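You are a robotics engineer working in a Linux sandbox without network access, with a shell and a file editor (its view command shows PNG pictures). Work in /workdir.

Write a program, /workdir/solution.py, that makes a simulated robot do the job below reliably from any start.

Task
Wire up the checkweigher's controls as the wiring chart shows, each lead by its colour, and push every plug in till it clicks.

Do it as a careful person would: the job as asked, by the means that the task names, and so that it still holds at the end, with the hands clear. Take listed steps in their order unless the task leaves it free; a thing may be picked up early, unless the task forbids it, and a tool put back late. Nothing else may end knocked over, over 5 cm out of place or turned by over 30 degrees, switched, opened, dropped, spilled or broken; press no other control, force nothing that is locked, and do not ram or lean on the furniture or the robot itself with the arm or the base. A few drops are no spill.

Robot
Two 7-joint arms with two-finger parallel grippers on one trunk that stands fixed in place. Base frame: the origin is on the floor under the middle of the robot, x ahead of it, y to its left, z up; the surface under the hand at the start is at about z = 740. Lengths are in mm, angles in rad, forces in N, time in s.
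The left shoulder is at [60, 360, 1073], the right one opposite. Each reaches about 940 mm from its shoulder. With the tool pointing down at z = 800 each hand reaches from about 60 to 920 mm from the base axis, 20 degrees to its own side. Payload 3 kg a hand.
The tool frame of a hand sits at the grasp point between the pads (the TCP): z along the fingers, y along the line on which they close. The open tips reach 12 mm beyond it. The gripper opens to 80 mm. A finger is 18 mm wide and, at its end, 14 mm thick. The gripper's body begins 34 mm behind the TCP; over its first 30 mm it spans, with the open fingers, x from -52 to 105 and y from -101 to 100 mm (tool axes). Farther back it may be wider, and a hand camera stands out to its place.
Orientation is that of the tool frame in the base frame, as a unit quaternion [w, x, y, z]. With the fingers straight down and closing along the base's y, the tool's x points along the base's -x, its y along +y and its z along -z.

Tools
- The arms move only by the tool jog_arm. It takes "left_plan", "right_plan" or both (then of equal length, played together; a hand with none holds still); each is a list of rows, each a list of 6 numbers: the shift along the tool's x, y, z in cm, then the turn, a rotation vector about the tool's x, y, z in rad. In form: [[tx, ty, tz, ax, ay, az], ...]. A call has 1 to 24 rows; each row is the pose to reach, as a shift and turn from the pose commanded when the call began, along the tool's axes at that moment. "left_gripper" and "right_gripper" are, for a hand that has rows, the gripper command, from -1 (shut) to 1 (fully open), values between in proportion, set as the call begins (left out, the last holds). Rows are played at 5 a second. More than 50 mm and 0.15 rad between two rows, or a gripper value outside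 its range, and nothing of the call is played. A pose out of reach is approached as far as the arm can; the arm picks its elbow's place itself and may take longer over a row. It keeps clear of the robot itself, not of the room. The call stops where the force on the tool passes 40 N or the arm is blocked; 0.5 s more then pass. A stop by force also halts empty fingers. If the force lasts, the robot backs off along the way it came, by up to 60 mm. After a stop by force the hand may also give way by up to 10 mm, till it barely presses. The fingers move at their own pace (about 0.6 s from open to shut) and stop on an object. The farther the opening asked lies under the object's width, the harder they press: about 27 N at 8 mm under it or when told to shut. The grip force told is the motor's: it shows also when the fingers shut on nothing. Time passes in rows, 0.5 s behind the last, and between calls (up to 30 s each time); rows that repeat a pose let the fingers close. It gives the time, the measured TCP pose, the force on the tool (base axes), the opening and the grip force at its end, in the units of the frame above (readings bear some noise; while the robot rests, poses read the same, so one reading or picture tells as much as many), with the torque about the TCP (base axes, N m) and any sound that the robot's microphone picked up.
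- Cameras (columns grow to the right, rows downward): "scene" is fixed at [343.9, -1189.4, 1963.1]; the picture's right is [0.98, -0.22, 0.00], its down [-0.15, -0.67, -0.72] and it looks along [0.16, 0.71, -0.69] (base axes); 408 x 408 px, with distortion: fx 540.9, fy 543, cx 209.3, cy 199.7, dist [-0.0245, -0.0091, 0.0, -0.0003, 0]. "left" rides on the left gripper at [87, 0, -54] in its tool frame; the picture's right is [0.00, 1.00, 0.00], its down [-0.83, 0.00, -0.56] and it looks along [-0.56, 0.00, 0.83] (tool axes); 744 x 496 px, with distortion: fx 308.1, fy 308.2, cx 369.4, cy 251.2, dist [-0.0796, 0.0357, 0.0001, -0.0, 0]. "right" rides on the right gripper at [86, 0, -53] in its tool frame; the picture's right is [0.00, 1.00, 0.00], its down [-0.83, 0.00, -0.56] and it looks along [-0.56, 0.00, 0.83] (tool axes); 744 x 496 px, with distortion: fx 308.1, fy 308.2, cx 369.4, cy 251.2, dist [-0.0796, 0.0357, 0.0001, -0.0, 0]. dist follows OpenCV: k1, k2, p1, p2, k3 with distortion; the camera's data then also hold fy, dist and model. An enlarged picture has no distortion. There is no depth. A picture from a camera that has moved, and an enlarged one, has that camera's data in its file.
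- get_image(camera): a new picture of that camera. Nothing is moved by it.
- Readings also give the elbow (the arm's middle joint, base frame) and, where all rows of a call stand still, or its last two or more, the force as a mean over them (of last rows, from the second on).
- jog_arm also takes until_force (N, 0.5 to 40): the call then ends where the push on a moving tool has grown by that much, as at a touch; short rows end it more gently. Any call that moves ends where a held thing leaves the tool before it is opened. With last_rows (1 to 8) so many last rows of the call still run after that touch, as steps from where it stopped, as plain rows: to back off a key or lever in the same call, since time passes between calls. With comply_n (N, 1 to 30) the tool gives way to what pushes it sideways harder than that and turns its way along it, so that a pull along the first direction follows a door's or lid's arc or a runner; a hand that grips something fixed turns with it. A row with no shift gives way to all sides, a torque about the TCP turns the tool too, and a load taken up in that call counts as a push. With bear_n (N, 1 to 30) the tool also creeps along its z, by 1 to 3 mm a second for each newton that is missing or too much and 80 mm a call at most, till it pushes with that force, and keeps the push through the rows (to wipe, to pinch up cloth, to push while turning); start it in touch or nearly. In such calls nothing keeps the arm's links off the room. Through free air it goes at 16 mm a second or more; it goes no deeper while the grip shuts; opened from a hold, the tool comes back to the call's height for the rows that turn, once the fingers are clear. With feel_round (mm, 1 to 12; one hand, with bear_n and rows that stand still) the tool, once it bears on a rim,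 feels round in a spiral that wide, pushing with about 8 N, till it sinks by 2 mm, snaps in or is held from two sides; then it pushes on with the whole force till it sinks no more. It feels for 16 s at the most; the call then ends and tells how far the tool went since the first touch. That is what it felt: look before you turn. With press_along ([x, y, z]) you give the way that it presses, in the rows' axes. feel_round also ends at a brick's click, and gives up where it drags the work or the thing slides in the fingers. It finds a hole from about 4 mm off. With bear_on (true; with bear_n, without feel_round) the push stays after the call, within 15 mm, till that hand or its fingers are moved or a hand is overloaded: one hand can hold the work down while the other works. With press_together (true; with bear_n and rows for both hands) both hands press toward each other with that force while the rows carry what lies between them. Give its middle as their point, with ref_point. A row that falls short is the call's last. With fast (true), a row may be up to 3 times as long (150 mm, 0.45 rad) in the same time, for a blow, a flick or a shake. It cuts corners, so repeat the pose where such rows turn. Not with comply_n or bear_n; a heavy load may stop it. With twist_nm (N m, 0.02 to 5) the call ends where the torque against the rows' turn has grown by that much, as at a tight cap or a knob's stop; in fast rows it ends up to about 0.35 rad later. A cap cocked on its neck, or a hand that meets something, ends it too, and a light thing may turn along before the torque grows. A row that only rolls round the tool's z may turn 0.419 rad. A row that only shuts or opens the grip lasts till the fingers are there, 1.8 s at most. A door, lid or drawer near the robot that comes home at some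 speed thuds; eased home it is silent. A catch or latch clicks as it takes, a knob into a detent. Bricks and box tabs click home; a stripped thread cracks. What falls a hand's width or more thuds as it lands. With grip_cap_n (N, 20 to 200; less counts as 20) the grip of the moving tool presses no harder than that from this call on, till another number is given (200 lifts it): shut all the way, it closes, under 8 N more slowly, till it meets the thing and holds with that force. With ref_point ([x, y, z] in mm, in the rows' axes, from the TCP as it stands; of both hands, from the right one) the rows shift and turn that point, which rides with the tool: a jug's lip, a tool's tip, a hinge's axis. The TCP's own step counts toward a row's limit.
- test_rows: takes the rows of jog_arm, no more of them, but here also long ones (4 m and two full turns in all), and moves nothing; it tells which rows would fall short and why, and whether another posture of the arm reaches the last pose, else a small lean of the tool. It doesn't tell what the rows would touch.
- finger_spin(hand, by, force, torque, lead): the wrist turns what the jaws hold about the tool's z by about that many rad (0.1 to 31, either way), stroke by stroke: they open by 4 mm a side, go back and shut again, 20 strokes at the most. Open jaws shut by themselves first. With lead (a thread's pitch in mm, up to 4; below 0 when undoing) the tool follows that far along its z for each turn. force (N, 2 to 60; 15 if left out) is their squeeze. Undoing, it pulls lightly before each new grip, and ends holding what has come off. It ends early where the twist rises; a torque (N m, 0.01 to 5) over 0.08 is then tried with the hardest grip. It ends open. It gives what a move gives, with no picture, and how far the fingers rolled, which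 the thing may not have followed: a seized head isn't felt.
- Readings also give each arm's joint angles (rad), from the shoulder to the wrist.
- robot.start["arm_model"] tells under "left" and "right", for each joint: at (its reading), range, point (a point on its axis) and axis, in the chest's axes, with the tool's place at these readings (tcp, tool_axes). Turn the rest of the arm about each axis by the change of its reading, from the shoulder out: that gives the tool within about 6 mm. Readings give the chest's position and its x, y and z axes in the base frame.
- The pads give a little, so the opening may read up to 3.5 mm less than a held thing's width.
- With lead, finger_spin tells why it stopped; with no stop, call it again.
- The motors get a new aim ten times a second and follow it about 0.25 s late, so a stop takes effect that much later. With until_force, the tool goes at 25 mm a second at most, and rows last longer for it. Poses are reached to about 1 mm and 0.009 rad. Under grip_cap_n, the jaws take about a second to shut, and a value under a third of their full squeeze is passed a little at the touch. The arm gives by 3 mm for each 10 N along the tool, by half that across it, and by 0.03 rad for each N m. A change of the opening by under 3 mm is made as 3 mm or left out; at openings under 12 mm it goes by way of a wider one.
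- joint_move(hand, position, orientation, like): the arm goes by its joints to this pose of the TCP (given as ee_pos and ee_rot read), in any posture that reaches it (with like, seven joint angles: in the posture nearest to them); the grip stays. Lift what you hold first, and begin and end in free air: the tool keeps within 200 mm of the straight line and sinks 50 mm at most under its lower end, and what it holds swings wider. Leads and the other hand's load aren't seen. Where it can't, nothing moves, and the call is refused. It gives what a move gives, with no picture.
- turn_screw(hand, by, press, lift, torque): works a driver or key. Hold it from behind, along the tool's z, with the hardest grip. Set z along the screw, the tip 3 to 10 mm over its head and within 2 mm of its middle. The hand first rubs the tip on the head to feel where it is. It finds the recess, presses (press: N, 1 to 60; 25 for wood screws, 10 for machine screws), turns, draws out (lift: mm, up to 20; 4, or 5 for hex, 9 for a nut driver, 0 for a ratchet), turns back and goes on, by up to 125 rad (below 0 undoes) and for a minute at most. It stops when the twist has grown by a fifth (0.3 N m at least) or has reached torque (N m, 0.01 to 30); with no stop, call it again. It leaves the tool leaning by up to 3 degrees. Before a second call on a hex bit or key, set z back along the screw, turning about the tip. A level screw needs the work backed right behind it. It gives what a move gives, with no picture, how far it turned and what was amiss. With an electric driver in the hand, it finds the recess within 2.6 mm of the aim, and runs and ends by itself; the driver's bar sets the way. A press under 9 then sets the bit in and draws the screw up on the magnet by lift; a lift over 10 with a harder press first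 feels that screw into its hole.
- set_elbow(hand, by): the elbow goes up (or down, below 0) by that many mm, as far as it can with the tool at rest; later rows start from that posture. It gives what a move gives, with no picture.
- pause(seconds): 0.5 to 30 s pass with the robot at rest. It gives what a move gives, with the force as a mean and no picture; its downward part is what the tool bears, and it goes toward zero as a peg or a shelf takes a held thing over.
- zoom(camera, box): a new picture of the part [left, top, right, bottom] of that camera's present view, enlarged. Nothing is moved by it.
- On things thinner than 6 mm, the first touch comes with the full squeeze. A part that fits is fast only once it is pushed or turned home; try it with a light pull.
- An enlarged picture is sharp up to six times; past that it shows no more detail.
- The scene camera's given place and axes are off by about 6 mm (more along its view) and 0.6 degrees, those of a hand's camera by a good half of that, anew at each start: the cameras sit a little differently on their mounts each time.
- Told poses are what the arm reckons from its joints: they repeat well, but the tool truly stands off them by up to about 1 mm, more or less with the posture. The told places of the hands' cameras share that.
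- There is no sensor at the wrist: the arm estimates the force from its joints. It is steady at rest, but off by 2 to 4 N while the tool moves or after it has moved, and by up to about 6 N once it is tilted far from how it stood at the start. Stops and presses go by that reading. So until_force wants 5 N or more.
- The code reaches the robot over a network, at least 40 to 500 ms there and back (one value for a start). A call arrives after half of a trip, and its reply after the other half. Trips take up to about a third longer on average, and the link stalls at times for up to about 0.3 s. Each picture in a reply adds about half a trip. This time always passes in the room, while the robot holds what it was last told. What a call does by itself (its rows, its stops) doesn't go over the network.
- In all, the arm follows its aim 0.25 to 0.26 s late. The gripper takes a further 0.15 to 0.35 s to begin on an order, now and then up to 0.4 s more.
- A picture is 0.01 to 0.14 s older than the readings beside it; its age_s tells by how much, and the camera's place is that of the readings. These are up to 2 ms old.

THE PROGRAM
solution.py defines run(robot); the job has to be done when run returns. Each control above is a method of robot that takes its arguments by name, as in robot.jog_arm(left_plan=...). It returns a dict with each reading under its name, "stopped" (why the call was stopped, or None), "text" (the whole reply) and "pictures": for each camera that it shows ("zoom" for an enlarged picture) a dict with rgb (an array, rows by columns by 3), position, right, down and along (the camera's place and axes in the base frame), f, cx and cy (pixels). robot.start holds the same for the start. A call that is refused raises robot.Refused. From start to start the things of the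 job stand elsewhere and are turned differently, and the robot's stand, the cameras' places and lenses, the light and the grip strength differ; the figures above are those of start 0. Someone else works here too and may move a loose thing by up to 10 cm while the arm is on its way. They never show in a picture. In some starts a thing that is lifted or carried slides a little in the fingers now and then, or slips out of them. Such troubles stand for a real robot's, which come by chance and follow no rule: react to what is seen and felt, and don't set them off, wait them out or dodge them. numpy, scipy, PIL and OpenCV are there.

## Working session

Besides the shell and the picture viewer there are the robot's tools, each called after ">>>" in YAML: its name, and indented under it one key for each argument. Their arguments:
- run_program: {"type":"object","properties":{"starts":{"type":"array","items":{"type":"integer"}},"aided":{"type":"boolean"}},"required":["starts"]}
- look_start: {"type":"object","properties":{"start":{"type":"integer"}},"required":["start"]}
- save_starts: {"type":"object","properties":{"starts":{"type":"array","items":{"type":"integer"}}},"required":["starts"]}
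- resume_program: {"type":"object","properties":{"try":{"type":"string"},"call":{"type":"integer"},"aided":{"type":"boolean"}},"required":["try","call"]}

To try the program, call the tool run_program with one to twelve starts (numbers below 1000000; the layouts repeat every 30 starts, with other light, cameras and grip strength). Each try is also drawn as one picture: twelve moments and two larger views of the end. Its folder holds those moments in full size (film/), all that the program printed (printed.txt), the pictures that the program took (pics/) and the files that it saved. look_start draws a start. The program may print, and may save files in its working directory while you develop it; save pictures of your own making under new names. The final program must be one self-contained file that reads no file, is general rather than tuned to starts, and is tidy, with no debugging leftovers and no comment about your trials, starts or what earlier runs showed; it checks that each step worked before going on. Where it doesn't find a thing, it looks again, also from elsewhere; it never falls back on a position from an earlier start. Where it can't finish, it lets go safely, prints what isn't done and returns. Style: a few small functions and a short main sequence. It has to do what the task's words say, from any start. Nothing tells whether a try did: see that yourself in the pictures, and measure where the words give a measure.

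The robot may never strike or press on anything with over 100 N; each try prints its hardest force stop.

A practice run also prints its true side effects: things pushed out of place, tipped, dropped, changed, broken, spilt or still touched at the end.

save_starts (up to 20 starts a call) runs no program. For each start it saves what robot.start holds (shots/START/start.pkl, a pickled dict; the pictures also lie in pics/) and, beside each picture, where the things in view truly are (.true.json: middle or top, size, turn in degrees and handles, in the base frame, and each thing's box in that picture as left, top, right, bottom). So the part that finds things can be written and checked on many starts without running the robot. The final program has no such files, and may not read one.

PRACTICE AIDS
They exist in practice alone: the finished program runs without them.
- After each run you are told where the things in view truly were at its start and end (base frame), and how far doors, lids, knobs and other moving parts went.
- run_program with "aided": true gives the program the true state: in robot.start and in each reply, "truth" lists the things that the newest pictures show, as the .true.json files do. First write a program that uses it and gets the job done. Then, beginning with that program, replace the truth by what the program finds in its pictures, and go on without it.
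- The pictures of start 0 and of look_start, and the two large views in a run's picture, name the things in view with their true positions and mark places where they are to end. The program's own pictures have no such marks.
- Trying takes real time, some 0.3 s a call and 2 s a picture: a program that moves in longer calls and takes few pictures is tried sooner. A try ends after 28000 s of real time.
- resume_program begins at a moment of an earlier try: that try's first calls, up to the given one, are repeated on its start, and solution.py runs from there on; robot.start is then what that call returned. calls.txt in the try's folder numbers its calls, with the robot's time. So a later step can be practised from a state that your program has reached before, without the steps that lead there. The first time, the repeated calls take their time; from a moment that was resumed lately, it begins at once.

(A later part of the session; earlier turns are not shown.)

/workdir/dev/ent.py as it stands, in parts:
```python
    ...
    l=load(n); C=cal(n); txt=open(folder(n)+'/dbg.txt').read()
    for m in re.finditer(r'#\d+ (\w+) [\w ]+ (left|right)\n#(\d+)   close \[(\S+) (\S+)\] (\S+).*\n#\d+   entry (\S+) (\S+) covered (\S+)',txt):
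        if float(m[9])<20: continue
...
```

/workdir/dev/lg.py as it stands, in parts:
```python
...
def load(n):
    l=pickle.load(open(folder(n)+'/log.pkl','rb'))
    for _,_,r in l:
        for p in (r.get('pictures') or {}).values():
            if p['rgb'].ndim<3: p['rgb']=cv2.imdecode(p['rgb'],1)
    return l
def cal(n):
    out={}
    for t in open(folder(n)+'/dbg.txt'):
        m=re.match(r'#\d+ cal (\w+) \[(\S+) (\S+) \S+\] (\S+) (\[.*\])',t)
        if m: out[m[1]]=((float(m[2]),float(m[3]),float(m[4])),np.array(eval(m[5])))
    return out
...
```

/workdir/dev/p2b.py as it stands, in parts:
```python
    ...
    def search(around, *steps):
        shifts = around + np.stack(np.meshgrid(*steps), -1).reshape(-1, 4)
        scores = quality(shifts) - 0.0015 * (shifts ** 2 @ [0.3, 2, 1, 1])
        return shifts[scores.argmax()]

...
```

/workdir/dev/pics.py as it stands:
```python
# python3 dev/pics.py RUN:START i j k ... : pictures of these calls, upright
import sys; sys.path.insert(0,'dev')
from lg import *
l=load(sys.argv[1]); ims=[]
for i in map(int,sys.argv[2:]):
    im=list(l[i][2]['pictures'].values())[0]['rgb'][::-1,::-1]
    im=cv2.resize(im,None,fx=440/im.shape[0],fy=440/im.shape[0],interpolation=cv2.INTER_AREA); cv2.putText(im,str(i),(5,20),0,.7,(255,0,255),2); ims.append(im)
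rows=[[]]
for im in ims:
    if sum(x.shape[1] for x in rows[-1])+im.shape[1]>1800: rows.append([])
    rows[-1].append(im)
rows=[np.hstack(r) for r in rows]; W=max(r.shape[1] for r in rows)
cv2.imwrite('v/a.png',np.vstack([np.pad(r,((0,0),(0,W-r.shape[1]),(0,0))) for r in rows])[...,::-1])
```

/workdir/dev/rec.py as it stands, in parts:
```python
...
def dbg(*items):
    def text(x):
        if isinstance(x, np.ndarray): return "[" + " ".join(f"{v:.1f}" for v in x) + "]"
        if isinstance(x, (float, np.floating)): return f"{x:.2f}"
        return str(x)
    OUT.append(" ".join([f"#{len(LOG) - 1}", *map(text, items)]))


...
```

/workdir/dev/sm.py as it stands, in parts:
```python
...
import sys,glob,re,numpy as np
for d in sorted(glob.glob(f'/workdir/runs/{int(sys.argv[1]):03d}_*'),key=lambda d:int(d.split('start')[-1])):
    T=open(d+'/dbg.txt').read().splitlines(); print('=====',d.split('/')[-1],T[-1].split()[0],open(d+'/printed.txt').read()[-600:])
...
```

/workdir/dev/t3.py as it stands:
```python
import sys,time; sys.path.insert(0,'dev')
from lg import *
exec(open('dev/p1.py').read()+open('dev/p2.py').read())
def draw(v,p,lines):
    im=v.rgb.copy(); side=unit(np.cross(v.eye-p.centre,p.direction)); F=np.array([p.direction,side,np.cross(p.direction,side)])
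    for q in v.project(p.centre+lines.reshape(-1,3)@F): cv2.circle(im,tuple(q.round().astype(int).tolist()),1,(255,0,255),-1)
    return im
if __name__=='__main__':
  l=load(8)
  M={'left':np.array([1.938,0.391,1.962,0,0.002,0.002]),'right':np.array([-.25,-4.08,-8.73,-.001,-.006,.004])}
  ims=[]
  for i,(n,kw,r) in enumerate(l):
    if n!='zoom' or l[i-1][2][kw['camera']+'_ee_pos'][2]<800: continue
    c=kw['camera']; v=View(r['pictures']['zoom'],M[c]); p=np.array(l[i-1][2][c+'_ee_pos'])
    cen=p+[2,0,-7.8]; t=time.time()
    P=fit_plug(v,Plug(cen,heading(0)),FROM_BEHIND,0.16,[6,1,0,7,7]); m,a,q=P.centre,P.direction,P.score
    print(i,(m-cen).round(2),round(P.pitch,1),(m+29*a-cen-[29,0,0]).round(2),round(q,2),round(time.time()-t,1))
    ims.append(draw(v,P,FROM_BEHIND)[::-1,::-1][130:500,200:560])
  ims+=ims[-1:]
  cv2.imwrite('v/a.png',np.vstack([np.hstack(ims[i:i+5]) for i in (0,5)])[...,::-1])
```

View /workdir/v/a.png

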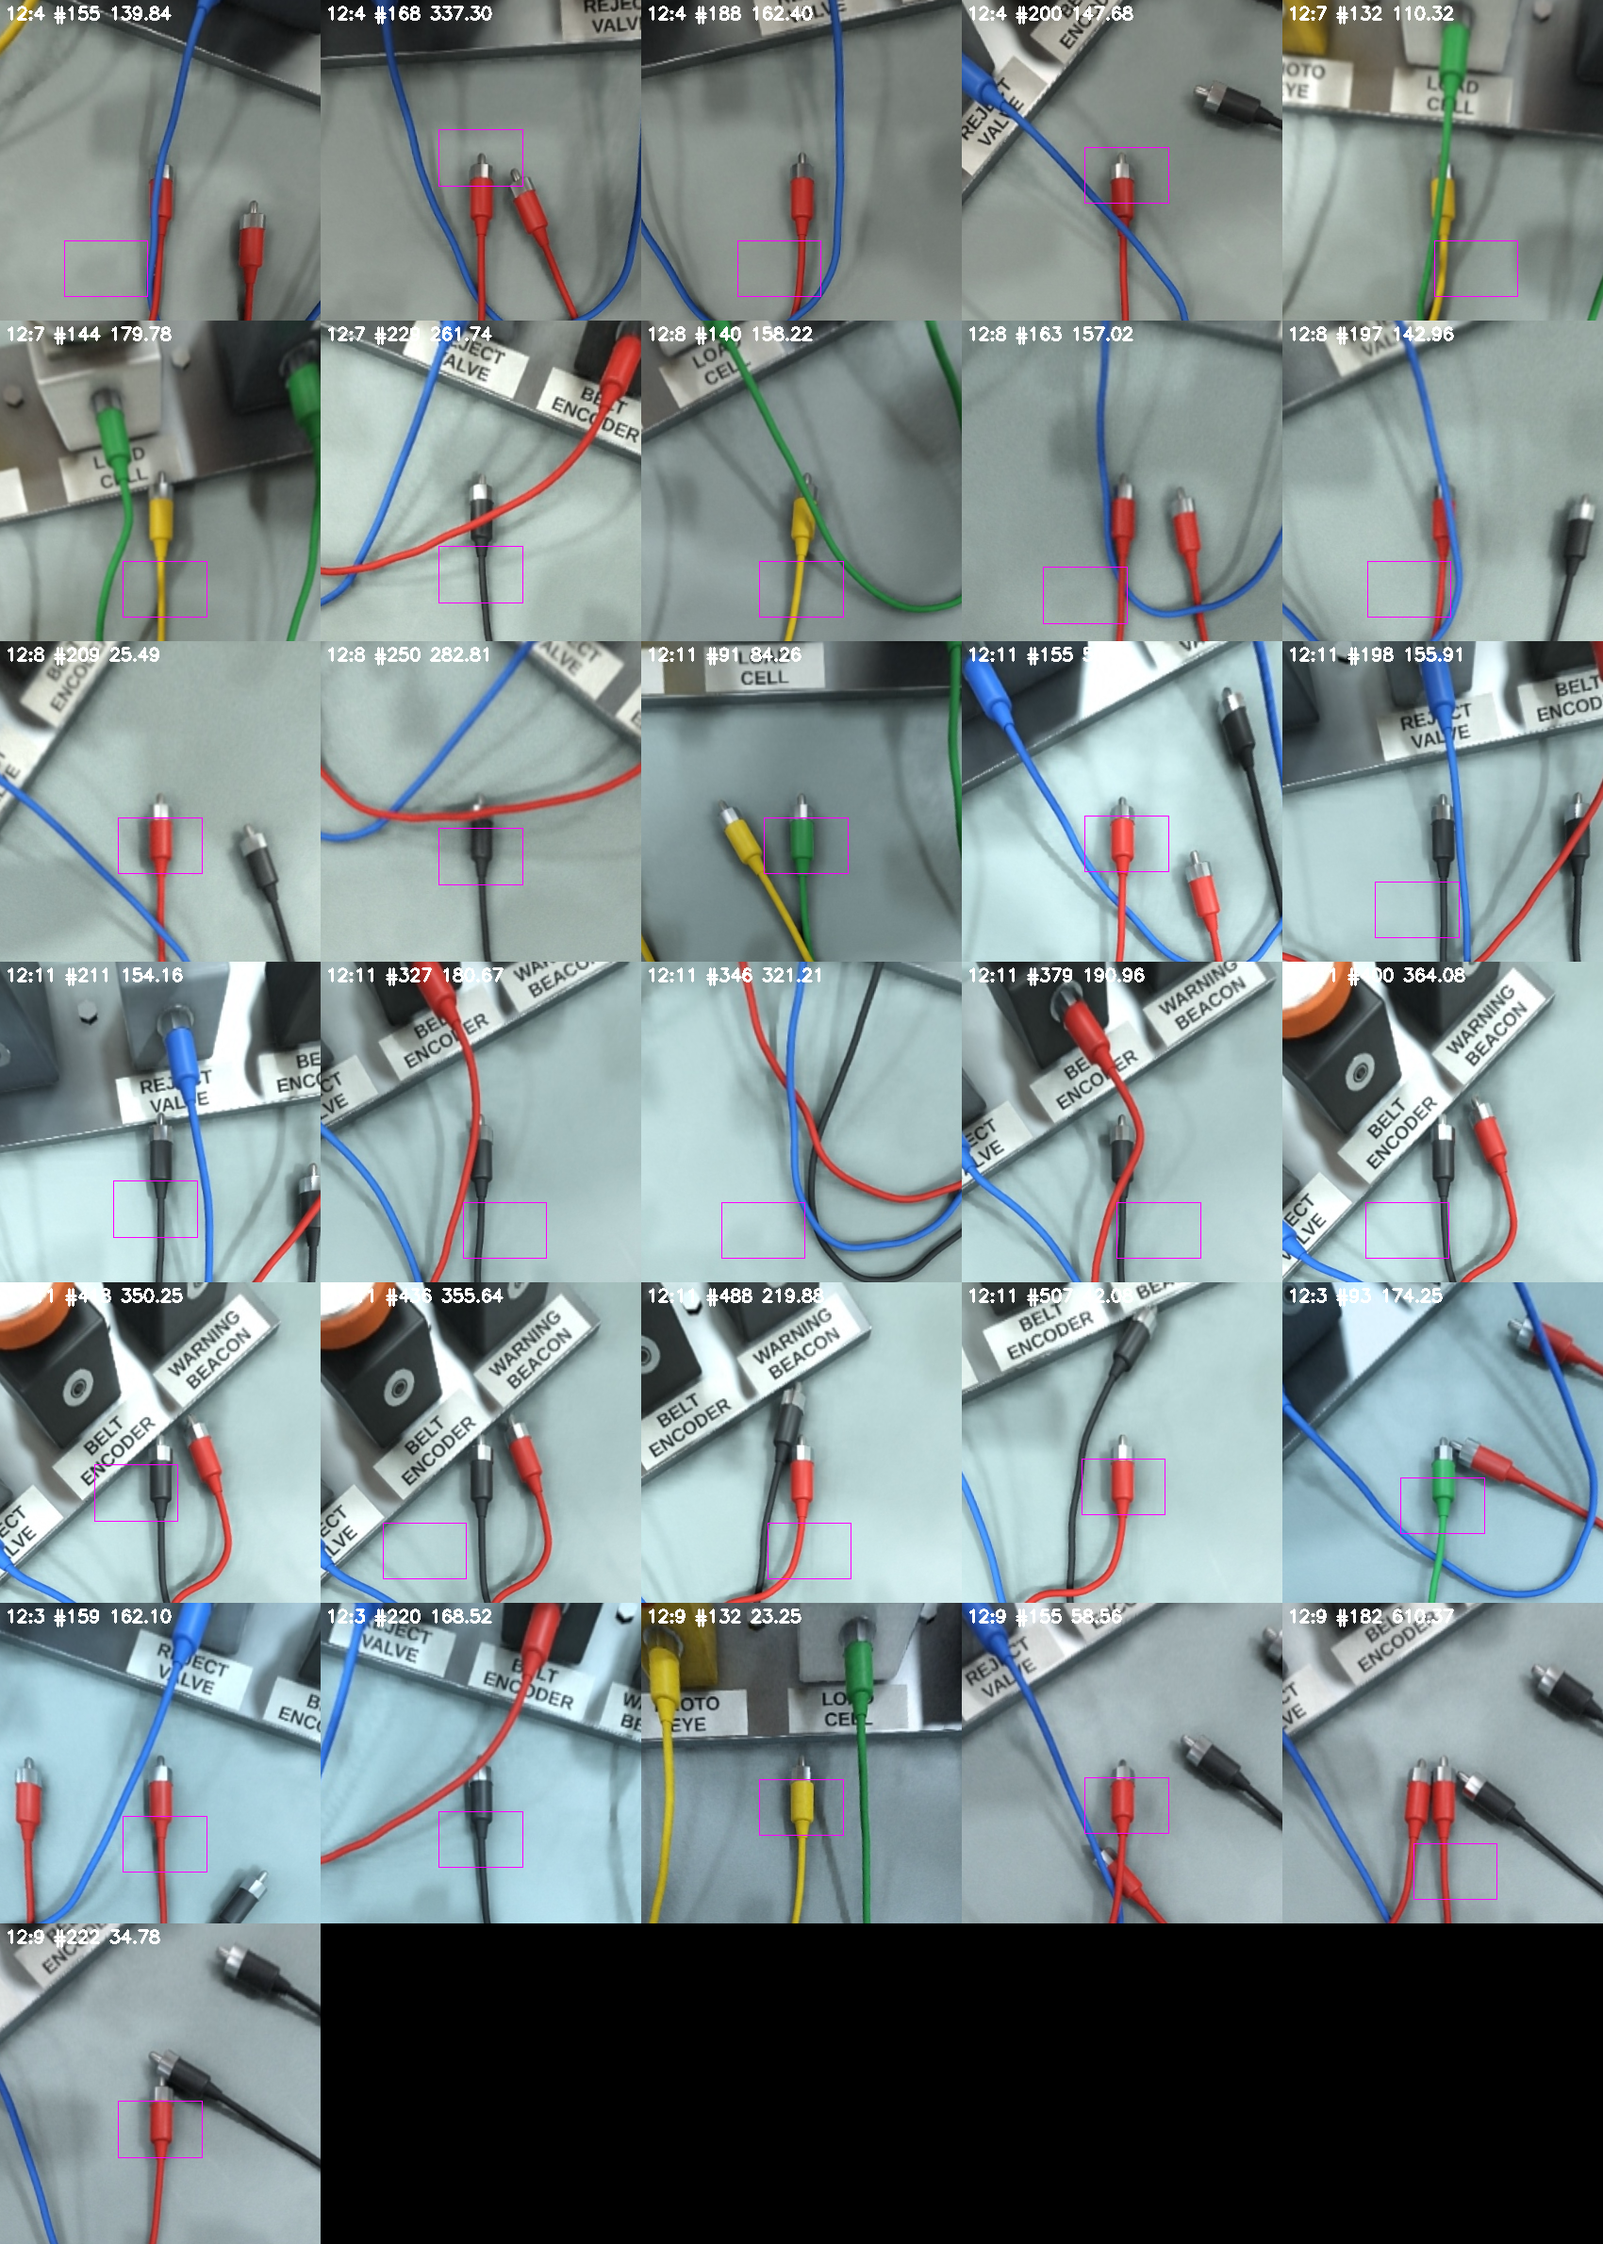

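```bash
cd /workdir; cat > dev/dist.py <<'E'
# jumps of plugs while the hand is high and empty
import sys; sys.path.insert(0,'dev')
from lg import *
for d in sorted(glob.glob(f'/workdir/runs/{int(sys.argv[1]):03d}_*'),key=lambda d:int(d.split('start')[-1])):
    l=pickle.load(open(d+'/log.pkl','rb')); last={}
    print('==',d)
    for i,(n,kw,r) in enumerate(l):
        for c in ('blue','green','yellow','red','black'):
            P=[(t['centre'],t['yaw']) for t in r.get('truth',[]) if t['name']==c+' plug']
            if len(P)<2: continue
            if c in last:
                j,Q=last[c]
                dist=[min(np.linalg.norm(np.subtract(p[0],q[0])) for q in Q) for p in P]
                low=[min(l[k][2]['left_ee_pos'][2],l[k][2]['right_ee_pos'][2]) for k in range(j,i+1) if 'left_ee_pos' in l[k][2]]
                if min(dist)>15 and i-j<40 and (not low or min(low)>770): print(c,j,i,Q,P)
            last[c]=(i,P)
E
python3 dev/dist.py 12; python3 dev/dist.py 10;  python3 dev/dist.py 11
```

```text
== /workdir/runs/012_start1
green 78 79 [([576.0, 134.0, 747.0], -95.0), ([527.0, 64.0, 810.0], -93.0)] [([597.0, 153.0, 747.0], -74.0), ([661.0, 64.0, 809.0], -90.0)]
== /workdir/runs/012_start2
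green 78 79 [([581.0, 34.0, 808.0], -71.0), ([632.0, -44.0, 747.0], -63.0)] [([661.0, 165.0, 809.0], -90.0), ([622.0, -107.0, 749.0], -132.0)]
== /workdir/runs/012_start3
green 78 79 [([524.0, 0.0, 809.0], -64.0), ([606.0, -119.0, 747.0], -74.0)] [([661.0, 116.0, 810.0], -90.0), ([597.0, -154.0, 749.0], -136.0)]
black 207 208 [([573.0, -353.0, 747.0], -124.0), ([517.0, -399.0, 810.0], -108.0)] [([610.0, -338.0, 747.0], -83.0), ([659.0, -426.0, 809.0], -90.0)]
== /workdir/runs/012_start4
red 175 176 [([545.0, -108.0, 809.0], -93.0), ([514.0, -147.0, 747.0], -67.0)] [([611.0, -21.0, 809.0], -90.0), ([530.0, -165.0, 747.0], -104.0)]
== /workdir/runs/012_start5
green 78 79 [([627.0, 136.0, 809.0], -77.0), ([674.0, 42.0, 747.0], -70.0)] [([710.0, 265.0, 809.0], -90.0), ([663.0, -7.0, 749.0], -130.0)]
== /workdir/runs/012_start7
yellow 119 120 [([524.0, 206.0, 809.0], -55.0), ([592.0, 152.0, 747.0], -46.0)] [([661.0, 214.0, 810.0], -90.0), ([625.0, 129.0, 747.0], -72.0)]
red 174 175 [([546.0, -103.0, 809.0], -69.0), ([593.0, -177.0, 747.0], -72.0)] [([661.0, -70.0, 809.0], -90.0), ([604.0, -194.0, 747.0], -93.0)]
== /workdir/runs/012_start8
green 86 87 [([601.0, 190.0, 747.0], -106.0), ([557.0, 114.0, 810.0], -105.0)] [([614.0, 198.0, 747.0], -85.0), ([662.0, 114.0, 810.0], -90.0)]
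yellow 127 128 [([562.0, 323.0, 810.0], -99.0), ([570.0, 235.0, 747.0], -99.0)] [([661.0, 315.0, 810.0], -90.0), ([581.0, 221.0, 747.0], -114.0)]
red 183 184 [([576.0, -58.0, 809.0], -83.0), ([551.0, -92.0, 747.0], -59.0)] [([660.0, 30.0, 810.0], -90.0), ([584.0, -113.0, 747.0], -98.0)]
black 237 238 [([529.0, -204.0, 747.0], -125.0), ([470.0, -260.0, 808.0], -121.0)] [([569.0, -186.0, 747.0], -60.0), ([661.0, -326.0, 810.0], -90.0)]
== /workdir/runs/012_start9
yellow 119 120 [([559.0, 328.0, 810.0], -66.0), ([614.0, 259.0, 747.0], -66.0)] [([660.0, 315.0, 809.0], -90.0), ([630.0, 252.0, 747.0], -84.0)]
red 162 163 [([566.0, -161.0, 812.0], -125.0), ([545.0, -146.0, 747.0], -89.0)] [([657.0, -241.0, 813.0], -92.0), ([608.0, -212.0, 747.0], -80.0)]
red 189 190 [([618.0, -195.0, 749.0], -130.0), ([538.0, -181.0, 802.0], -121.0)] [([636.0, -202.0, 750.0], -127.0), ([662.0, -241.0, 803.0], -87.0)]
== /workdir/runs/012_start10
green 78 79 [([624.0, 185.0, 747.0], -81.0), ([616.0, 97.0, 810.0], -80.0)] [([637.0, 201.0, 747.0], -67.0), ([711.0, 115.0, 810.0], -90.0)]
yellow 119 120 [([599.0, 330.0, 810.0], -96.0), ([612.0, 242.0, 747.0], -96.0)] [([710.0, 315.0, 810.0], -90.0), ([629.0, 222.0, 747.0], -116.0)]
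red 180 181 [([659.0, -90.0, 747.0], -108.0), ([611.0, -165.0, 810.0], -105.0)] [([670.0, -78.0, 747.0], -81.0), ([711.0, -238.0, 810.0], -89.0)]
== /workdir/runs/012_start11
green 80 81 [([525.0, 126.0, 747.0], -108.0), ([611.0, 64.0, 809.0], -90.0)] [([540.0, 145.0, 747.0], -91.0), ([630.0, 63.0, 780.0], -90.0)]
== /workdir/runs/010_start0
green 78 79 [([630.0, 183.0, 747.0], -96.0), ([623.0, 98.0, 810.0], -95.0)] [([650.0, 200.0, 747.0], -75.0), ([711.0, 114.0, 809.0], -90.0)]
yellow 119 120 [([611.0, 326.0, 810.0], -76.0), ([607.0, 237.0, 747.0], -79.0)] [([712.0, 315.0, 810.0], -90.0), ([624.0, 215.0, 747.0], -124.0)]
== /workdir/runs/010_start6
yellow 119 120 [([555.0, 392.0, 809.0], -117.0), ([517.0, 315.0, 747.0], -117.0)] [([611.0, 366.0, 810.0], -90.0), ([527.0, 297.0, 747.0], -118.0)]
red 188 189 [([570.0, 63.0, 809.0], -71.0), ([576.0, -23.0, 747.0], -63.0)] [([610.0, 80.0, 809.0], -91.0), ([605.0, -23.0, 747.0], -70.0)]
== /workdir/runs/011_start0
== /workdir/runs/011_start7
== /workdir/runs/011_start16
```

```bash
cd /workdir; cat > dev/dist.py <<'E'
# moves of each lead between the start and the moment it is first gripped
import sys; sys.path.insert(0,'dev')
from lg import *
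for d in sorted(glob.glob(f'/workdir/runs/{int(sys.argv[1]):03d}_*'),key=lambda d:int(d.split('start')[-1])):
    l=pickle.load(open(d+'/log.pkl','rb')); txt=open(d+'/dbg.txt').read()
    print('==',d)
    for c in ('blue','green','yellow','red','black'):
        end=int(re.search(r'#(\d+) '+c+r' [\w ]+ (left|right)',txt)[1])+3
        last=None
        for i in range(end):
            P=[(t['centre'],t['yaw']) for t in l[i][2].get('truth',[]) if t['name']==c+' plug']
            if len(P)<2: continue
            if last:
                j,Q=last
                dist=[min(np.linalg.norm(np.subtract(p[0],q[0])) for q in Q) for p in P]
                if max(dist)>12: print(c,j,i,Q,P)
            last=(i,P)
E
python3 dev/dist.py 12; python3 dev/dist.py 10
```

```text
== /workdir/runs/012_start1
== /workdir/runs/012_start2
== /workdir/runs/012_start3
green 35 36 [([544.0, 11.0, 747.0], -88.0), ([538.0, -77.0, 747.0], -92.0)] [([544.0, 10.0, 747.0], -78.0), ([551.0, -91.0, 748.0], -65.0)]
green 55 56 [([544.0, 10.0, 747.0], -76.0), ([563.0, -92.0, 752.0], -74.0)] [([544.0, 9.0, 747.0], -64.0), ([588.0, -117.0, 748.0], -69.0)]
black 166 167 [([564.0, -336.0, 750.0], -113.0), ([536.0, -407.0, 747.0], -115.0)] [([582.0, -360.0, 748.0], -97.0), ([538.0, -405.0, 747.0], -110.0)]
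black 186 187 [([580.0, -368.0, 749.0], -110.0), ([538.0, -405.0, 747.0], -108.0)] [([572.0, -354.0, 747.0], -126.0), ([539.0, -405.0, 747.0], -108.0)]
== /workdir/runs/012_start4
== /workdir/runs/012_start5
green 57 58 [([647.0, 140.0, 747.0], -96.0), ([651.0, 53.0, 751.0], -81.0)] [([648.0, 141.0, 747.0], -77.0), ([663.0, 44.0, 748.0], -68.0)]
== /workdir/runs/012_start7
== /workdir/runs/012_start8
red 61 62 [([528.0, -10.0, 748.0], -58.0), ([552.0, -85.0, 747.0], -67.0)] [([522.0, -30.0, 748.0], -70.0), ([552.0, -85.0, 747.0], -67.0)]
red 63 64 [([532.0, -29.0, 751.0], -72.0), ([552.0, -85.0, 747.0], -67.0)] [([544.0, -37.0, 749.0], -67.0), ([552.0, -85.0, 747.0], -67.0)]
== /workdir/runs/012_start9
red 33 34 [([544.0, -55.0, 748.0], -111.0), ([545.0, -136.0, 747.0], -97.0)] [([531.0, -48.0, 748.0], -109.0), ([545.0, -136.0, 747.0], -97.0)]
red 35 36 [([535.0, -49.0, 753.0], -106.0), ([545.0, -135.0, 747.0], -97.0)] [([594.0, -167.0, 750.0], -112.0), ([549.0, -143.0, 747.0], -81.0)]
== /workdir/runs/012_start10
== /workdir/runs/012_start11
yellow 96 97 [([521.0, 266.0, 747.0], -70.0), ([540.0, 186.0, 748.0], -61.0)] [([520.0, 265.0, 747.0], -65.0), ([520.0, 182.0, 751.0], -63.0)]
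yellow 98 99 [([520.0, 266.0, 747.0], -64.0), ([513.0, 183.0, 755.0], -60.0)] [([525.0, 274.0, 747.0], -61.0), ([577.0, 241.0, 751.0], -48.0)]
red 35 36 [([521.0, -38.0, 747.0], -114.0), ([497.0, -119.0, 747.0], -112.0)] [([534.0, -53.0, 748.0], -95.0), ([497.0, -119.0, 747.0], -111.0)]
red 55 56 [([537.0, -60.0, 753.0], -115.0), ([496.0, -123.0, 747.0], -105.0)] [([551.0, -95.0, 753.0], -122.0), ([499.0, -124.0, 747.0], -105.0)]
== /workdir/runs/010_start0
== /workdir/runs/010_start6
```

```bash
cd /workdir; cat dev/t7.py; grep -h " cal " runs/012_start*/dbg.txt | cut -c1-170; for s in 1 2 3 4 5 7 8 9 10 11; do echo -n "$s: "; grep " check " runs/012_start$s/dbg.txt | head -14 | sed -E 's/.*check (.*) \[(\S+) .*/\2/' | tr '\n' ' '; echo; done; python3 dev/t7.py 12:8
```

```text
import sys,time; sys.path.insert(0,'dev')
from t3 import *
np.set_printoptions(precision=2,suppress=True,linewidth=200)
for n in sys.argv[1:]:
  l=load(n); C=cal(n)
  last=max(int(m) for m in re.findall(r'#(\d+) cal',open(folder(n)+'/dbg.txt').read()))
  for c in C:
    rail=Rail(*C[c][0]); print(n,c,C[c])
    for i in range(5,last+1):
        if l[i][0]=='get_image' and l[i][1]['camera']==c:
            p=l[i][2]['pictures'][c]; v=View(p,C[c][1]); r=l[i-1][2]
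            w,x,y,z=r[c+'_ee_rot']; R=Rotation.from_quat([x,y,z,w]).as_matrix()
            out=[]
            for name in SOCKETS:
                s=socket_centre(v,rail,name,4)
                if s is not None: out.append(f'{SOCKETS[name]:.0f}:{(rail.local(s)-[0,SOCKETS[name],0])[1:]}')
            print(' ',i,p.get('age_s'),(np.array(p['position'])-r[c+'_ee_pos'])@R,*out)
#12 cal left [710.0 -19.5 779.7] 0.13 [4.87, 0.395, 1.737, -0.007, 0.004, 0.006] 20 0.09
#22 cal right [710.4 -19.5 779.7] 0.01 [2.907, -4.148, -0.684, 0.003, -0.003, 0.0] 21 0.12
#12 cal left [759.2 30.7 779.7] 0.01 [0.428, 0.088, -0.171, 0.001, -0.003, -0.001] 20 0.07
#22 cal right [759.9 32.0 779.7] -0.11 [-0.826, 0.875, -3.34, 0.0, -0.001, -0.006] 21 0.07
#12 cal left [660.4 -19.8 779.7] 0.05 [1.391, 2.071, 5.125, -0.002, 0.0, 0.003] 20 0.09
#22 cal right [660.7 -18.9 779.7] -0.01 [-2.494, 0.563, 4.487, -0.006, 0.002, -0.001] 20 0.14
#12 cal left [709.4 -19.3 779.7] 0.10 [-1.038, 0.463, 2.776, -0.001, 0.008, -0.002] 20 0.11
#22 cal right [708.8 -17.7 779.7] 0.03 [0.724, -0.713, -9.855, -0.004, 0.001, -0.009] 21 0.07
#12 cal left [709.9 -70.3 779.7] -0.01 [-0.047, 3.054, -4.579, -0.001, -0.002, 0.003] 22 0.10
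#22 cal right [709.2 -70.9 779.7] -0.25 [-1.698, -1.364, -0.116, 0.001, 0.005, 0.007] 21 0.11
#12 cal left [659.6 -21.0 779.7] 0.02 [0.01, 1.376, 0.758, -0.0, -0.001, 0.002] 20 0.11
#22 cal right [660.3 -21.1 779.7] -0.00 [0.253, 0.109, 3.492, -0.0, -0.0, 0.001] 20 0.07
#12 cal left [759.7 78.9 779.7] -0.04 [-0.955, 0.717, 0.509, 0.003, -0.002, 0.002] 20 0.11
#22 cal right [759.9 78.7 779.7] 0.02 [-0.006, -5.192, -1.268, 0.002, -0.004, 0.003] 21 0.12
#12 cal left [709.7 -69.7 779.7] 0.16 [3.446, 1.547, -1.324, 0.005, 0.001, -0.002] 20 0.08
#22 cal right [709.3 -70.8 779.7] -0.10 [-1.721, 0.573, -7.676, -0.001, -0.001, 0.005] 21 0.11
#12 cal left [710.3 30.6 779.7] 0.18 [-1.25, -3.741, 7.037, 0.004, -0.003, -0.006] 17 0.11
#22 cal right [709.6 31.7 779.7] 0.01 [1.08, -0.765, 0.336, 0.0, -0.004, -0.005] 21 0.31
#30 cal right [709.0 31.0 779.7] 0.18 [0.007, -1.045, 0.359, -0.003, -0.003, -0.007] 43 0.32
#12 cal left [709.3 29.9 779.7] 0.06 [1.196, 3.624, -4.023, 0.002, 0.002, 0.003] 22 0.09
#22 cal right [708.6 29.7 779.7] 0.04 [4.16, 0.095, -3.765, -0.001, -0.001, 0.008] 21 0.09
1: 0.0 -0.1 0.1 -0.2 -0.7 -0.5 0.1 0.2 -0.1 -0.5 -0.1 
2: 0.3 0.3 -0.5 0.3 0.1 0.1 0.1 0.3 0.3 0.5 
3: 0.8 0.4 1.9 0.3 0.4 0.6 0.3 -0.3 -0.8 -1.3 0.3 
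4: 1.6 0.6 0.1 -0.1 -0.5 0.1 0.3 0.1 -0.7 -0.2 0.0 0.4 -0.1 -0.3 
5: -0.1 -0.0 0.2 0.1 0.8 0.6 0.6 0.8 0.1 0.6 
7: 0.5 0.5 0.0 0.3 -0.2 0.1 -0.1 -0.3 0.5 0.4 
8: 0.9 1.1 2.3 2.1 1.6 -0.5 -0.1 -0.1 1.2 0.3 
9: 0.2 0.3 0.1 -0.6 0.1 0.4 0.1 0.4 0.0 0.5 
10: 0.8 -1.5 -1.6 -1.5 -0.1 -0.5 -0.4 0.1 0.1 0.3 0.0 -0.6 
11: 0.4 -0.1 -2.4 -2.3 -1.9 -0.0 -0.2 -0.2 0.0 -0.5 -1.0 -0.5 6.4 -0.6 
12:8 left ((710.3, 30.6, 0.18), array([-1.25, -3.74,  7.04,  0.  , -0.  , -0.01]))
  6 0.036 [ 86.6   -0.31 -53.39] 185:[ 0.03 -0.03] 84:[0.05 0.04] 42:[-0.05 -0.02] 0:[-0.06 -0.24] -84:[-0.09 -0.39]
  8 0.052 [ 86.22  -0.16 -53.47] 185:[0.2  0.09] 84:[0.03 0.33] 42:[0.09 0.26] 0:[0.2  0.21] -42:[0.15 0.23] -84:[0.14 0.16]
  10 0.052 [ 86.26  -0.05 -53.16] 285:[-0.21 -0.  ] 185:[0.06 0.03] 84:[0.23 0.17] 42:[0.32 0.16]
  12 0.039 [ 86.32   0.33 -53.33] 285:[ 0.18 -0.32] 185:[ 0.18 -0.11]
12:8 right ((709.0, 31.0, 0.18), array([ 0.01, -1.04,  0.36, -0.  , -0.  , -0.01]))
  16 0.035 [ 86.15   0.5  -53.59] 84:[-0.07 -0.17] 42:[ 0.03 -0.1 ] 0:[0.09 0.14] -42:[0.17 0.25] -84:[-0.04  0.35] -180:[-0.    0.16]
  18 0.025 [ 85.64   0.02 -52.98] 84:[-0.59  0.66] 42:[-0.54  0.78] 0:[-0.48  0.81] -42:[-0.35  0.86] -84:[-0.15  0.97] -180:[-0.    0.71] -270:[0.33 0.86]
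  20 0.039 [ 85.76  -0.05 -52.49] -42:[-0.41  0.38] -84:[-0.31  0.41] -180:[-0.06  0.47] -270:[0.01 0.64] -355:[0.12 0.68]
  22 0.045 [ 85.92  -0.51 -53.24] -180:[-0.7  -0.85] -270:[-0.3  -0.56] -355:[-0.01 -0.36]
  24 0.043 [ 85.95   0.3  -53.01] 84:[ 0.21 -1.16] 42:[ 0.28 -0.99] 0:[ 0.15 -0.75] -42:[ 0.13 -0.61] -84:[ 0.31 -0.59] -180:[-0.09 -0.46]
  26 0.039 [ 85.99  -0.17 -52.71] 185:[ 0.08 -0.7 ] 84:[-0.02 -0.29] 42:[-0.08 -0.22] 0:[-0.06 -0.1 ] -42:[ 0.05 -0.09] -84:[ 0.05 -0.04] -180:[-0.13 -0.15]
  28 0.025 [ 85.82   0.19 -52.85] -42:[ 0.36 -0.17] -84:[ 0.29 -0.09] -180:[ 0.27 -0.2 ] -270:[0.11 0.03] -355:[-0.  0.]
  30 0.039 [ 85.66  -0.53 -53.38] -84:[-1.09 -0.52] -180:[-0.7  -0.73] -270:[-0.31 -0.47] -355:[ 0.05 -0.23]
```

```bash
cd /workdir; python3 dev/lg.py 12:11 219 229 black | cut -c1-330; python3 dev/lg.py 12:11 268 290 black | cut -c1-330; python3 dev/pics.py 12:11 220 269 278 287 296
```

```text
219 324.7 8 {} [604.8, -103.0, 817.7] [-0.1, -0.7, -1.0] 13.6  [] [([611.0, -103.0, 811.0], -90.0, 94), ([564.0, -273.0, 747.0], -110.0, 90)]
220 zoom {'camera': 'right', 'box': [302, 288, 446, 432]}
221 327.2 8 {} [624.6, -104.6, 787.2] [-0.5, 0.1, -1.6] 13.6  [] [([631.0, -105.0, 780.0], -90.0, 90), ([565.0, -273.0, 747.0], -113.0, 90)]
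222 328.0 1 {} [626.5, -103.8, 786.9] [-0.8, 0.0, -1.3] 13.6  [] [([632.0, -104.0, 780.0], -90.0, 90), ([565.0, -273.0, 747.0], -113.0, 90)]
223 330.2 8 {} [638.5, -103.8, 784.1] [-22.1, -1.1, 0.3] 13.4  [] [([641.0, -104.0, 778.0], -91.0, 96), ([565.0, -274.0, 747.0], -117.0, 90)]
224 331.3 3 {} [641.7, -103.4, 784.3] [-25.4, -3.2, 1.9] 13.4  ['heard: snap'] [([644.0, -104.0, 778.0], -91.0, 96), ([566.0, -274.0, 747.0], -119.0, 90)]
225 332.3 2 {} [641.6, -103.5, 784.2] [-3.5, 1.0, -4.0] 13.4  [] [([644.0, -104.0, 778.0], -91.0, 96), ([566.0, -274.0, 747.0], -119.0, 90)]
226 333.9 2 {'right_gripper': -0.375} [641.6, -103.5, 784.2] [-1.3, -0.4, -0.6] 24.4  [] [([644.0, -104.0, 778.0], -91.0, 95), ([566.0, -274.0, 747.0], -119.0, 90)]
227 335.1 3 {} [634.1, -104.6, 840.8] [-0.5, 0.9, -1.7] 24.4  [] [([644.0, -104.0, 778.0], -91.0, 95), ([566.0, -274.0, 747.0], -119.0, 90)]
228 337.5 9 {'right_gripper': 0.5} [470.2, -238.5, 928.9] [1.1, 0.6, -1.0] 60.5  [] [([644.0, -104.0, 778.0], -91.0, 95), ([566.0, -274.0, 747.0], -119.0, 90)]
229 get_image {'camera': 'right'}
268 383.2 6 {'right_gripper': 0.5} [631.1, -103.8, 884.3] [-0.6, 0.1, 1.1] 60.5  [] [([644.0, -104.0, 778.0], -91.0, 95), ([566.0, -274.0, 747.0], -119.0, 90)]
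269 zoom {'camera': 'right', 'box': [311, 167, 435, 291]}
270 385.6 6 {'right_gripper': -0.375} [634.9, -103.2, 810.6] [-1.0, 0.9, -0.3] 24.4  [] [([644.0, -104.0, 778.0], -91.0, 95), ([566.0, -274.0, 747.0], -119.0, 90)]
271 387.4 6 {'until_force': 8} [635.0, -103.4, 788.4] [0.6, 0.4, -0.5] 24.4  [] [([644.0, -104.0, 778.0], -91.0, 95), ([566.0, -274.0, 747.0], -119.0, 90)]
272 388.8 2 {'right_gripper': -1.0} [635.0, -103.5, 788.5] [0.6, 0.0, -0.6] 13.4  [] [([644.0, -104.0, 778.0], -91.0, 95), ([566.0, -274.0, 747.0], -119.0, 90)]
273 390.3 5 {} [635.3, -103.4, 788.5] [-24.0, -4.6, 4.7] 13.4  [] [([644.0, -104.0, 778.0], -91.0, 95), ([566.0, -274.0, 747.0], -119.0, 90)]
274 391.3 2 {} [635.2, -103.4, 788.3] [-2.1, -0.9, 0.1] 13.4  [] [([644.0, -104.0, 778.0], -92.0, 95), ([566.0, -274.0, 747.0], -119.0, 90)]
275 392.7 2 {'right_gripper': -0.375} [635.9, -102.8, 788.3] [0.7, 0.7, -0.9] 25.3  [] [([644.0, -104.0, 778.0], -91.0, 94), ([566.0, -274.0, 747.0], -119.0, 90)]
276 393.8 3 {} [627.7, -103.2, 843.5] [1.4, 0.9, -2.9] 25.3  [] [([644.0, -104.0, 778.0], -91.0, 94), ([566.0, -274.0, 747.0], -119.0, 90)]
277 395.8 7 {'right_gripper': 0.5} [630.4, -103.8, 884.6] [-0.8, -0.2, -0.4] 60.5  [] [([644.0, -104.0, 778.0], -91.0, 94), ([566.0, -274.0, 747.0], -119.0, 90)]
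278 zoom {'camera': 'right', 'box': [311, 168, 434, 291]}
279 398.3 6 {'right_gripper': -0.375} [634.5, -102.6, 809.9] [0.2, 0.9, -0.8] 25.3  [] [([644.0, -104.0, 778.0], -91.0, 94), ([566.0, -274.0, 747.0], -119.0, 90)]
280 400.1 6 {'until_force': 8} [634.9, -103.0, 788.0] [-0.1, 1.1, 0.2] 25.3  [] [([644.0, -104.0, 778.0], -91.0, 94), ([566.0, -274.0, 747.0], -119.0, 90)]
281 401.4 2 {'right_gripper': -1.0} [634.9, -103.3, 788.0] [-0.2, 1.0, 0.3] 13.4  [] [([644.0, -104.0, 779.0], -92.0, 94), ([566.0, -274.0, 747.0], -119.0, 90)]
282 403.0 5 {} [635.3, -103.3, 788.0] [-25.2, -3.4, 5.7] 13.4  [] [([644.0, -104.0, 779.0], -91.0, 94), ([566.0, -274.0, 747.0], -119.0, 90)]
283 403.9 2 {} [635.2, -103.3, 787.9] [-4.9, -0.9, 1.4] 13.4  [] [([644.0, -104.0, 778.0], -92.0, 94), ([566.0, -274.0, 747.0], -119.0, 90)]
284 405.7 2 {'right_gripper': -0.375} [635.1, -103.3, 787.9] [-0.2, 1.5, 0.4] 25.5  [] [([644.0, -104.0, 779.0], -91.0, 94), ([566.0, -274.0, 747.0], -119.0, 90)]
285 406.9 3 {} [628.0, -103.5, 842.5] [0.9, 1.5, -1.2] 25.5  [] [([644.0, -104.0, 779.0], -91.0, 94), ([566.0, -274.0, 747.0], -119.0, 90)]
286 408.9 7 {'right_gripper': 0.5} [629.9, -103.4, 884.4] [-0.5, 0.3, -0.2] 60.5  [] [([644.0, -104.0, 779.0], -91.0, 94), ([566.0, -274.0, 747.0], -119.0, 90)]
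287 zoom {'camera': 'right', 'box': [310, 167, 434, 291]}
288 411.2 6 {'right_gripper': -0.375} [635.5, -102.4, 810.2] [0.6, 0.9, -0.7] 25.5  [] [([644.0, -104.0, 779.0], -91.0, 94), ([566.0, -274.0, 747.0], -119.0, 90)]
289 412.9 6 {'until_force': 8} [635.3, -102.6, 788.2] [1.7, 0.6, 0.5] 25.5  [] [([644.0, -104.0, 779.0], -91.0, 94), ([566.0, -274.0, 747.0], -119.0, 90)]
290 414.3 2 {'right_gripper': -1.0} [634.8, -103.2, 788.1] [0.8, -1.4, 0.4] 13.4  [] [([644.0, -104.0, 779.0], -91.0, 94), ([566.0, -274.0, 747.0], -119.0, 90)]
```

View /workdir/v/a.png

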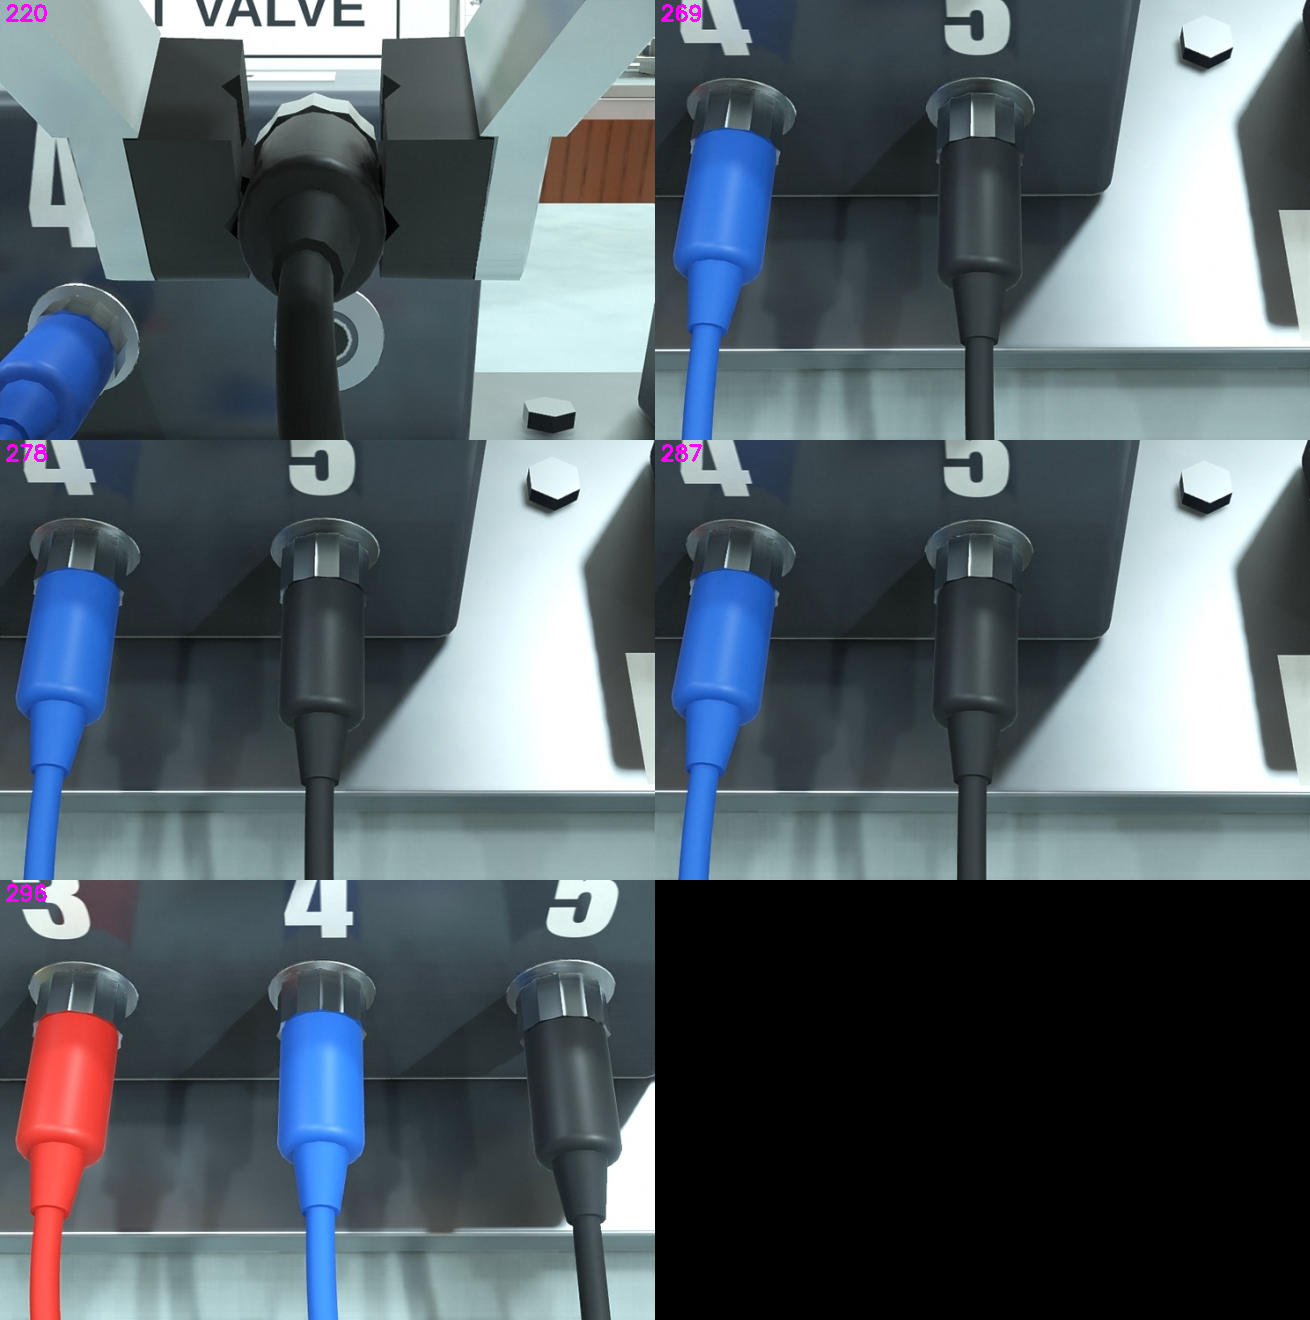

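```bash
cd /workdir; python3 - <<'E'
import sys; sys.path.insert(0,'dev')
from lg import *
from scipy.spatial.transform import Rotation as R
def eul(q):
    w,x,y,z=q; return (R.from_matrix(R.from_quat([x,y,z,w]).as_matrix()@np.diag([-1,1,-1.])).as_euler('ZYX',degrees=True)).round(2)
l=load('12:11')
for i in list(range(219,227))+list(range(163,169)):
    n,kw,r=l[i]
    if n=='jog_arm': print(i,r['right_ee_pos'],eul(r['right_ee_rot']),r['right_wrist_force'],r['right_ft_torque'],r['right_joint angles'],np.round(kw['right_plan'][-1],3))
E
for s in 1 2 3 4 5 7 8 9 10 11; do echo -n "$s: "; grep " push " runs/012_start$s/dbg.txt | sed -E 's/.*push \[(\S+) (\S+) (\S+)\] \[(\S+) (\S+) (\S+)\].*/\3(\6)/' | tr '\n' ' '; echo; done
```

```text
219 [604.8, -103.0, 817.7] [ -0.25 -25.07   0.05] [-0.1, -0.7, -1.0] [0.2, -0.21, -0.18] [0.799, 0.555, -0.396, 2.229, -0.496, 0.003, 0.997] [-3.587  7.435  1.673 -0.068 -0.    -0.145]
221 [624.6, -104.6, 787.2] [ -0.31 -20.51   0.4 ] [-0.5, 0.1, -1.6] [0.12, -0.21, -0.12] [0.585, 0.632, -0.192, 2.117, -0.435, 0.082, 0.88] [-0.502 -0.142  3.653  0.     0.086  0.   ]
222 [626.5, -103.8, 786.9] [ -0.14 -20.15   0.14] [-0.8, 0.0, -1.3] [0.19, -0.28, -0.04] [0.576, 0.635, -0.182, 2.107, -0.431, 0.099, 0.871] [-0.129  0.037  0.092  0.     0.     0.   ]
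223 [638.5, -103.8, 784.1] [  0.04 -19.45  -0.24] [-22.1, -1.1, 0.3] [0.04, -0.17, -0.29] [0.532, 0.658, -0.143, 2.056, -0.414, 0.136, 0.834] [-1.878  0.     0.687  0.     0.     0.   ]
224 [641.7, -103.4, 784.3] [  0.04 -19.34  -0.24] [-25.4, -3.2, 1.9] [0.16, -0.13, -0.09] [0.522, 0.663, -0.134, 2.044, -0.41, 0.145, 0.827] [-0.376 -0.     0.137  0.     0.     0.   ]
225 [641.6, -103.5, 784.2] [ -0.14 -19.58   0.14] [-3.5, 1.0, -4.0] [0.19, -0.1, 0.01] [0.529, 0.663, -0.141, 2.051, -0.412, 0.131, 0.833] [ 0.706  0.    -0.258  0.     0.     0.   ]
226 [641.6, -103.5, 784.2] [ -0.14 -19.45   0.14] [-1.3, -0.4, -0.6] [0.2, -0.26, 0.0] [0.525, 0.661, -0.138, 2.049, -0.41, 0.134, 0.829] [0. 0. 0. 0. 0. 0.]
163 [604.1, -18.8, 817.7] [ -0.25 -24.96   0.05] [-0.1, -0.4, -0.6] [0.26, -0.14, -0.12] [0.602, 0.595, -0.086, 2.023, -0.867, 0.223, 1.365] [-3.312  9.222  1.544 -0.211  0.    -0.453]
165 [625.9, -20.3, 785.7] [  0.09 -29.55   0.09] [-0.7, 0.1, -0.5] [0.08, -0.11, -0.5] [0.726, 0.724, -0.255, 1.93, -1.009, 0.115, 1.55] [-0.6   -0.112  3.745  0.    -0.082  0.   ]
166 [626.7, -19.9, 787.0] [  0.06 -29.55   0.22] [-0.8, 0.4, -0.9] [0.14, -0.02, -0.26] [0.721, 0.723, -0.251, 1.929, -1.004, 0.119, 1.545] [-0.188  0.024 -0.005  0.     0.     0.   ]
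167 [640.0, -19.5, 786.6] [  0.16 -29.07  -0.16] [-20.2, -4.1, 1.5] [0.07, 0.2, -0.16] [0.668, 0.74, -0.201, 1.888, -0.958, 0.148, 1.473] [-1.737  0.     0.991  0.     0.     0.   ]
168 [640.0, -19.5, 786.5] [  0.09 -29.32   0.09] [-4.8, 1.2, -2.0] [0.12, 0.2, -0.05] [0.675, 0.74, -0.211, 1.89, -0.965, 0.14, 1.484] [ 0.573 -0.    -0.327  0.     0.     0.   ]
1: -0.4(0.8) -0.9(2.0) 0.0(3.9) -0.7(1.2) 0.0(5.6) -0.5(4.5) -0.9(2.4) -0.3(3.8) -0.4(1.9) -0.5(1.2) 
2: -1.1(1.5) 0.0(5.2) -0.8(1.9) -0.2(4.3) -0.7(0.9) -1.4(2.9) -0.2(5.0) -0.1(4.4) -0.7(4.4) -0.3(3.7) 
3: -0.8(2.2) -0.3(4.0) -0.8(4.4) -0.4(3.5) -0.0(3.9) -0.0(4.8) -1.2(1.9) -0.4(4.4) -0.4(1.3) -0.0(1.6) 
4: 0.1(2.9) -0.1(5.3) -0.1(5.7) -1.1(5.3) -0.7(3.7) -0.4(6.3) -0.3(3.4) -0.4(6.2) -0.3(5.2) -0.1(3.5) 
5: -0.2(5.5) 0.1(3.5) -0.4(3.5) 0.0(3.0) 0.2(2.9) -0.3(3.2) -0.5(5.3) 1.2(6.1) -0.7(1.1) -0.4(4.6) 
7: -0.2(4.3) -0.4(4.7) -0.2(3.5) -0.1(3.8) -0.3(4.6) -0.3(5.3) -0.2(3.3) 0.1(3.5) -0.6(-0.3) -0.8(1.7) 
8: -0.3(5.2) -0.6(5.3) -0.2(4.6) -0.2(2.7) -0.5(4.0) -0.5(3.6) -0.5(3.4) 0.2(3.5) -0.2(3.2) 0.1(3.5) 
9: -0.1(2.9) -0.3(4.2) -0.1(4.6) -0.5(5.3) -0.3(4.5) -0.1(4.6) -0.7(3.3) -0.4(5.2) -0.7(3.5) -2.7(-0.1) 
10: -0.5(7.7) -0.2(5.5) -0.1(4.6) -0.8(2.2) -0.8(4.3) -0.1(5.2) -2.1(4.5) -0.4(6.9) -0.1(4.8) 0.1(6.8) 
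11: -1.0(1.2) -0.1(3.5) -0.2(4.2) -0.4(6.6) 0.2(6.2) -1.3(4.4) -0.3(1.5) -0.4(4.2) -3.3(0.3) -3.1(1.9) -0.6(4.0) -0.1(-0.3) 0.4(2.4) 
```

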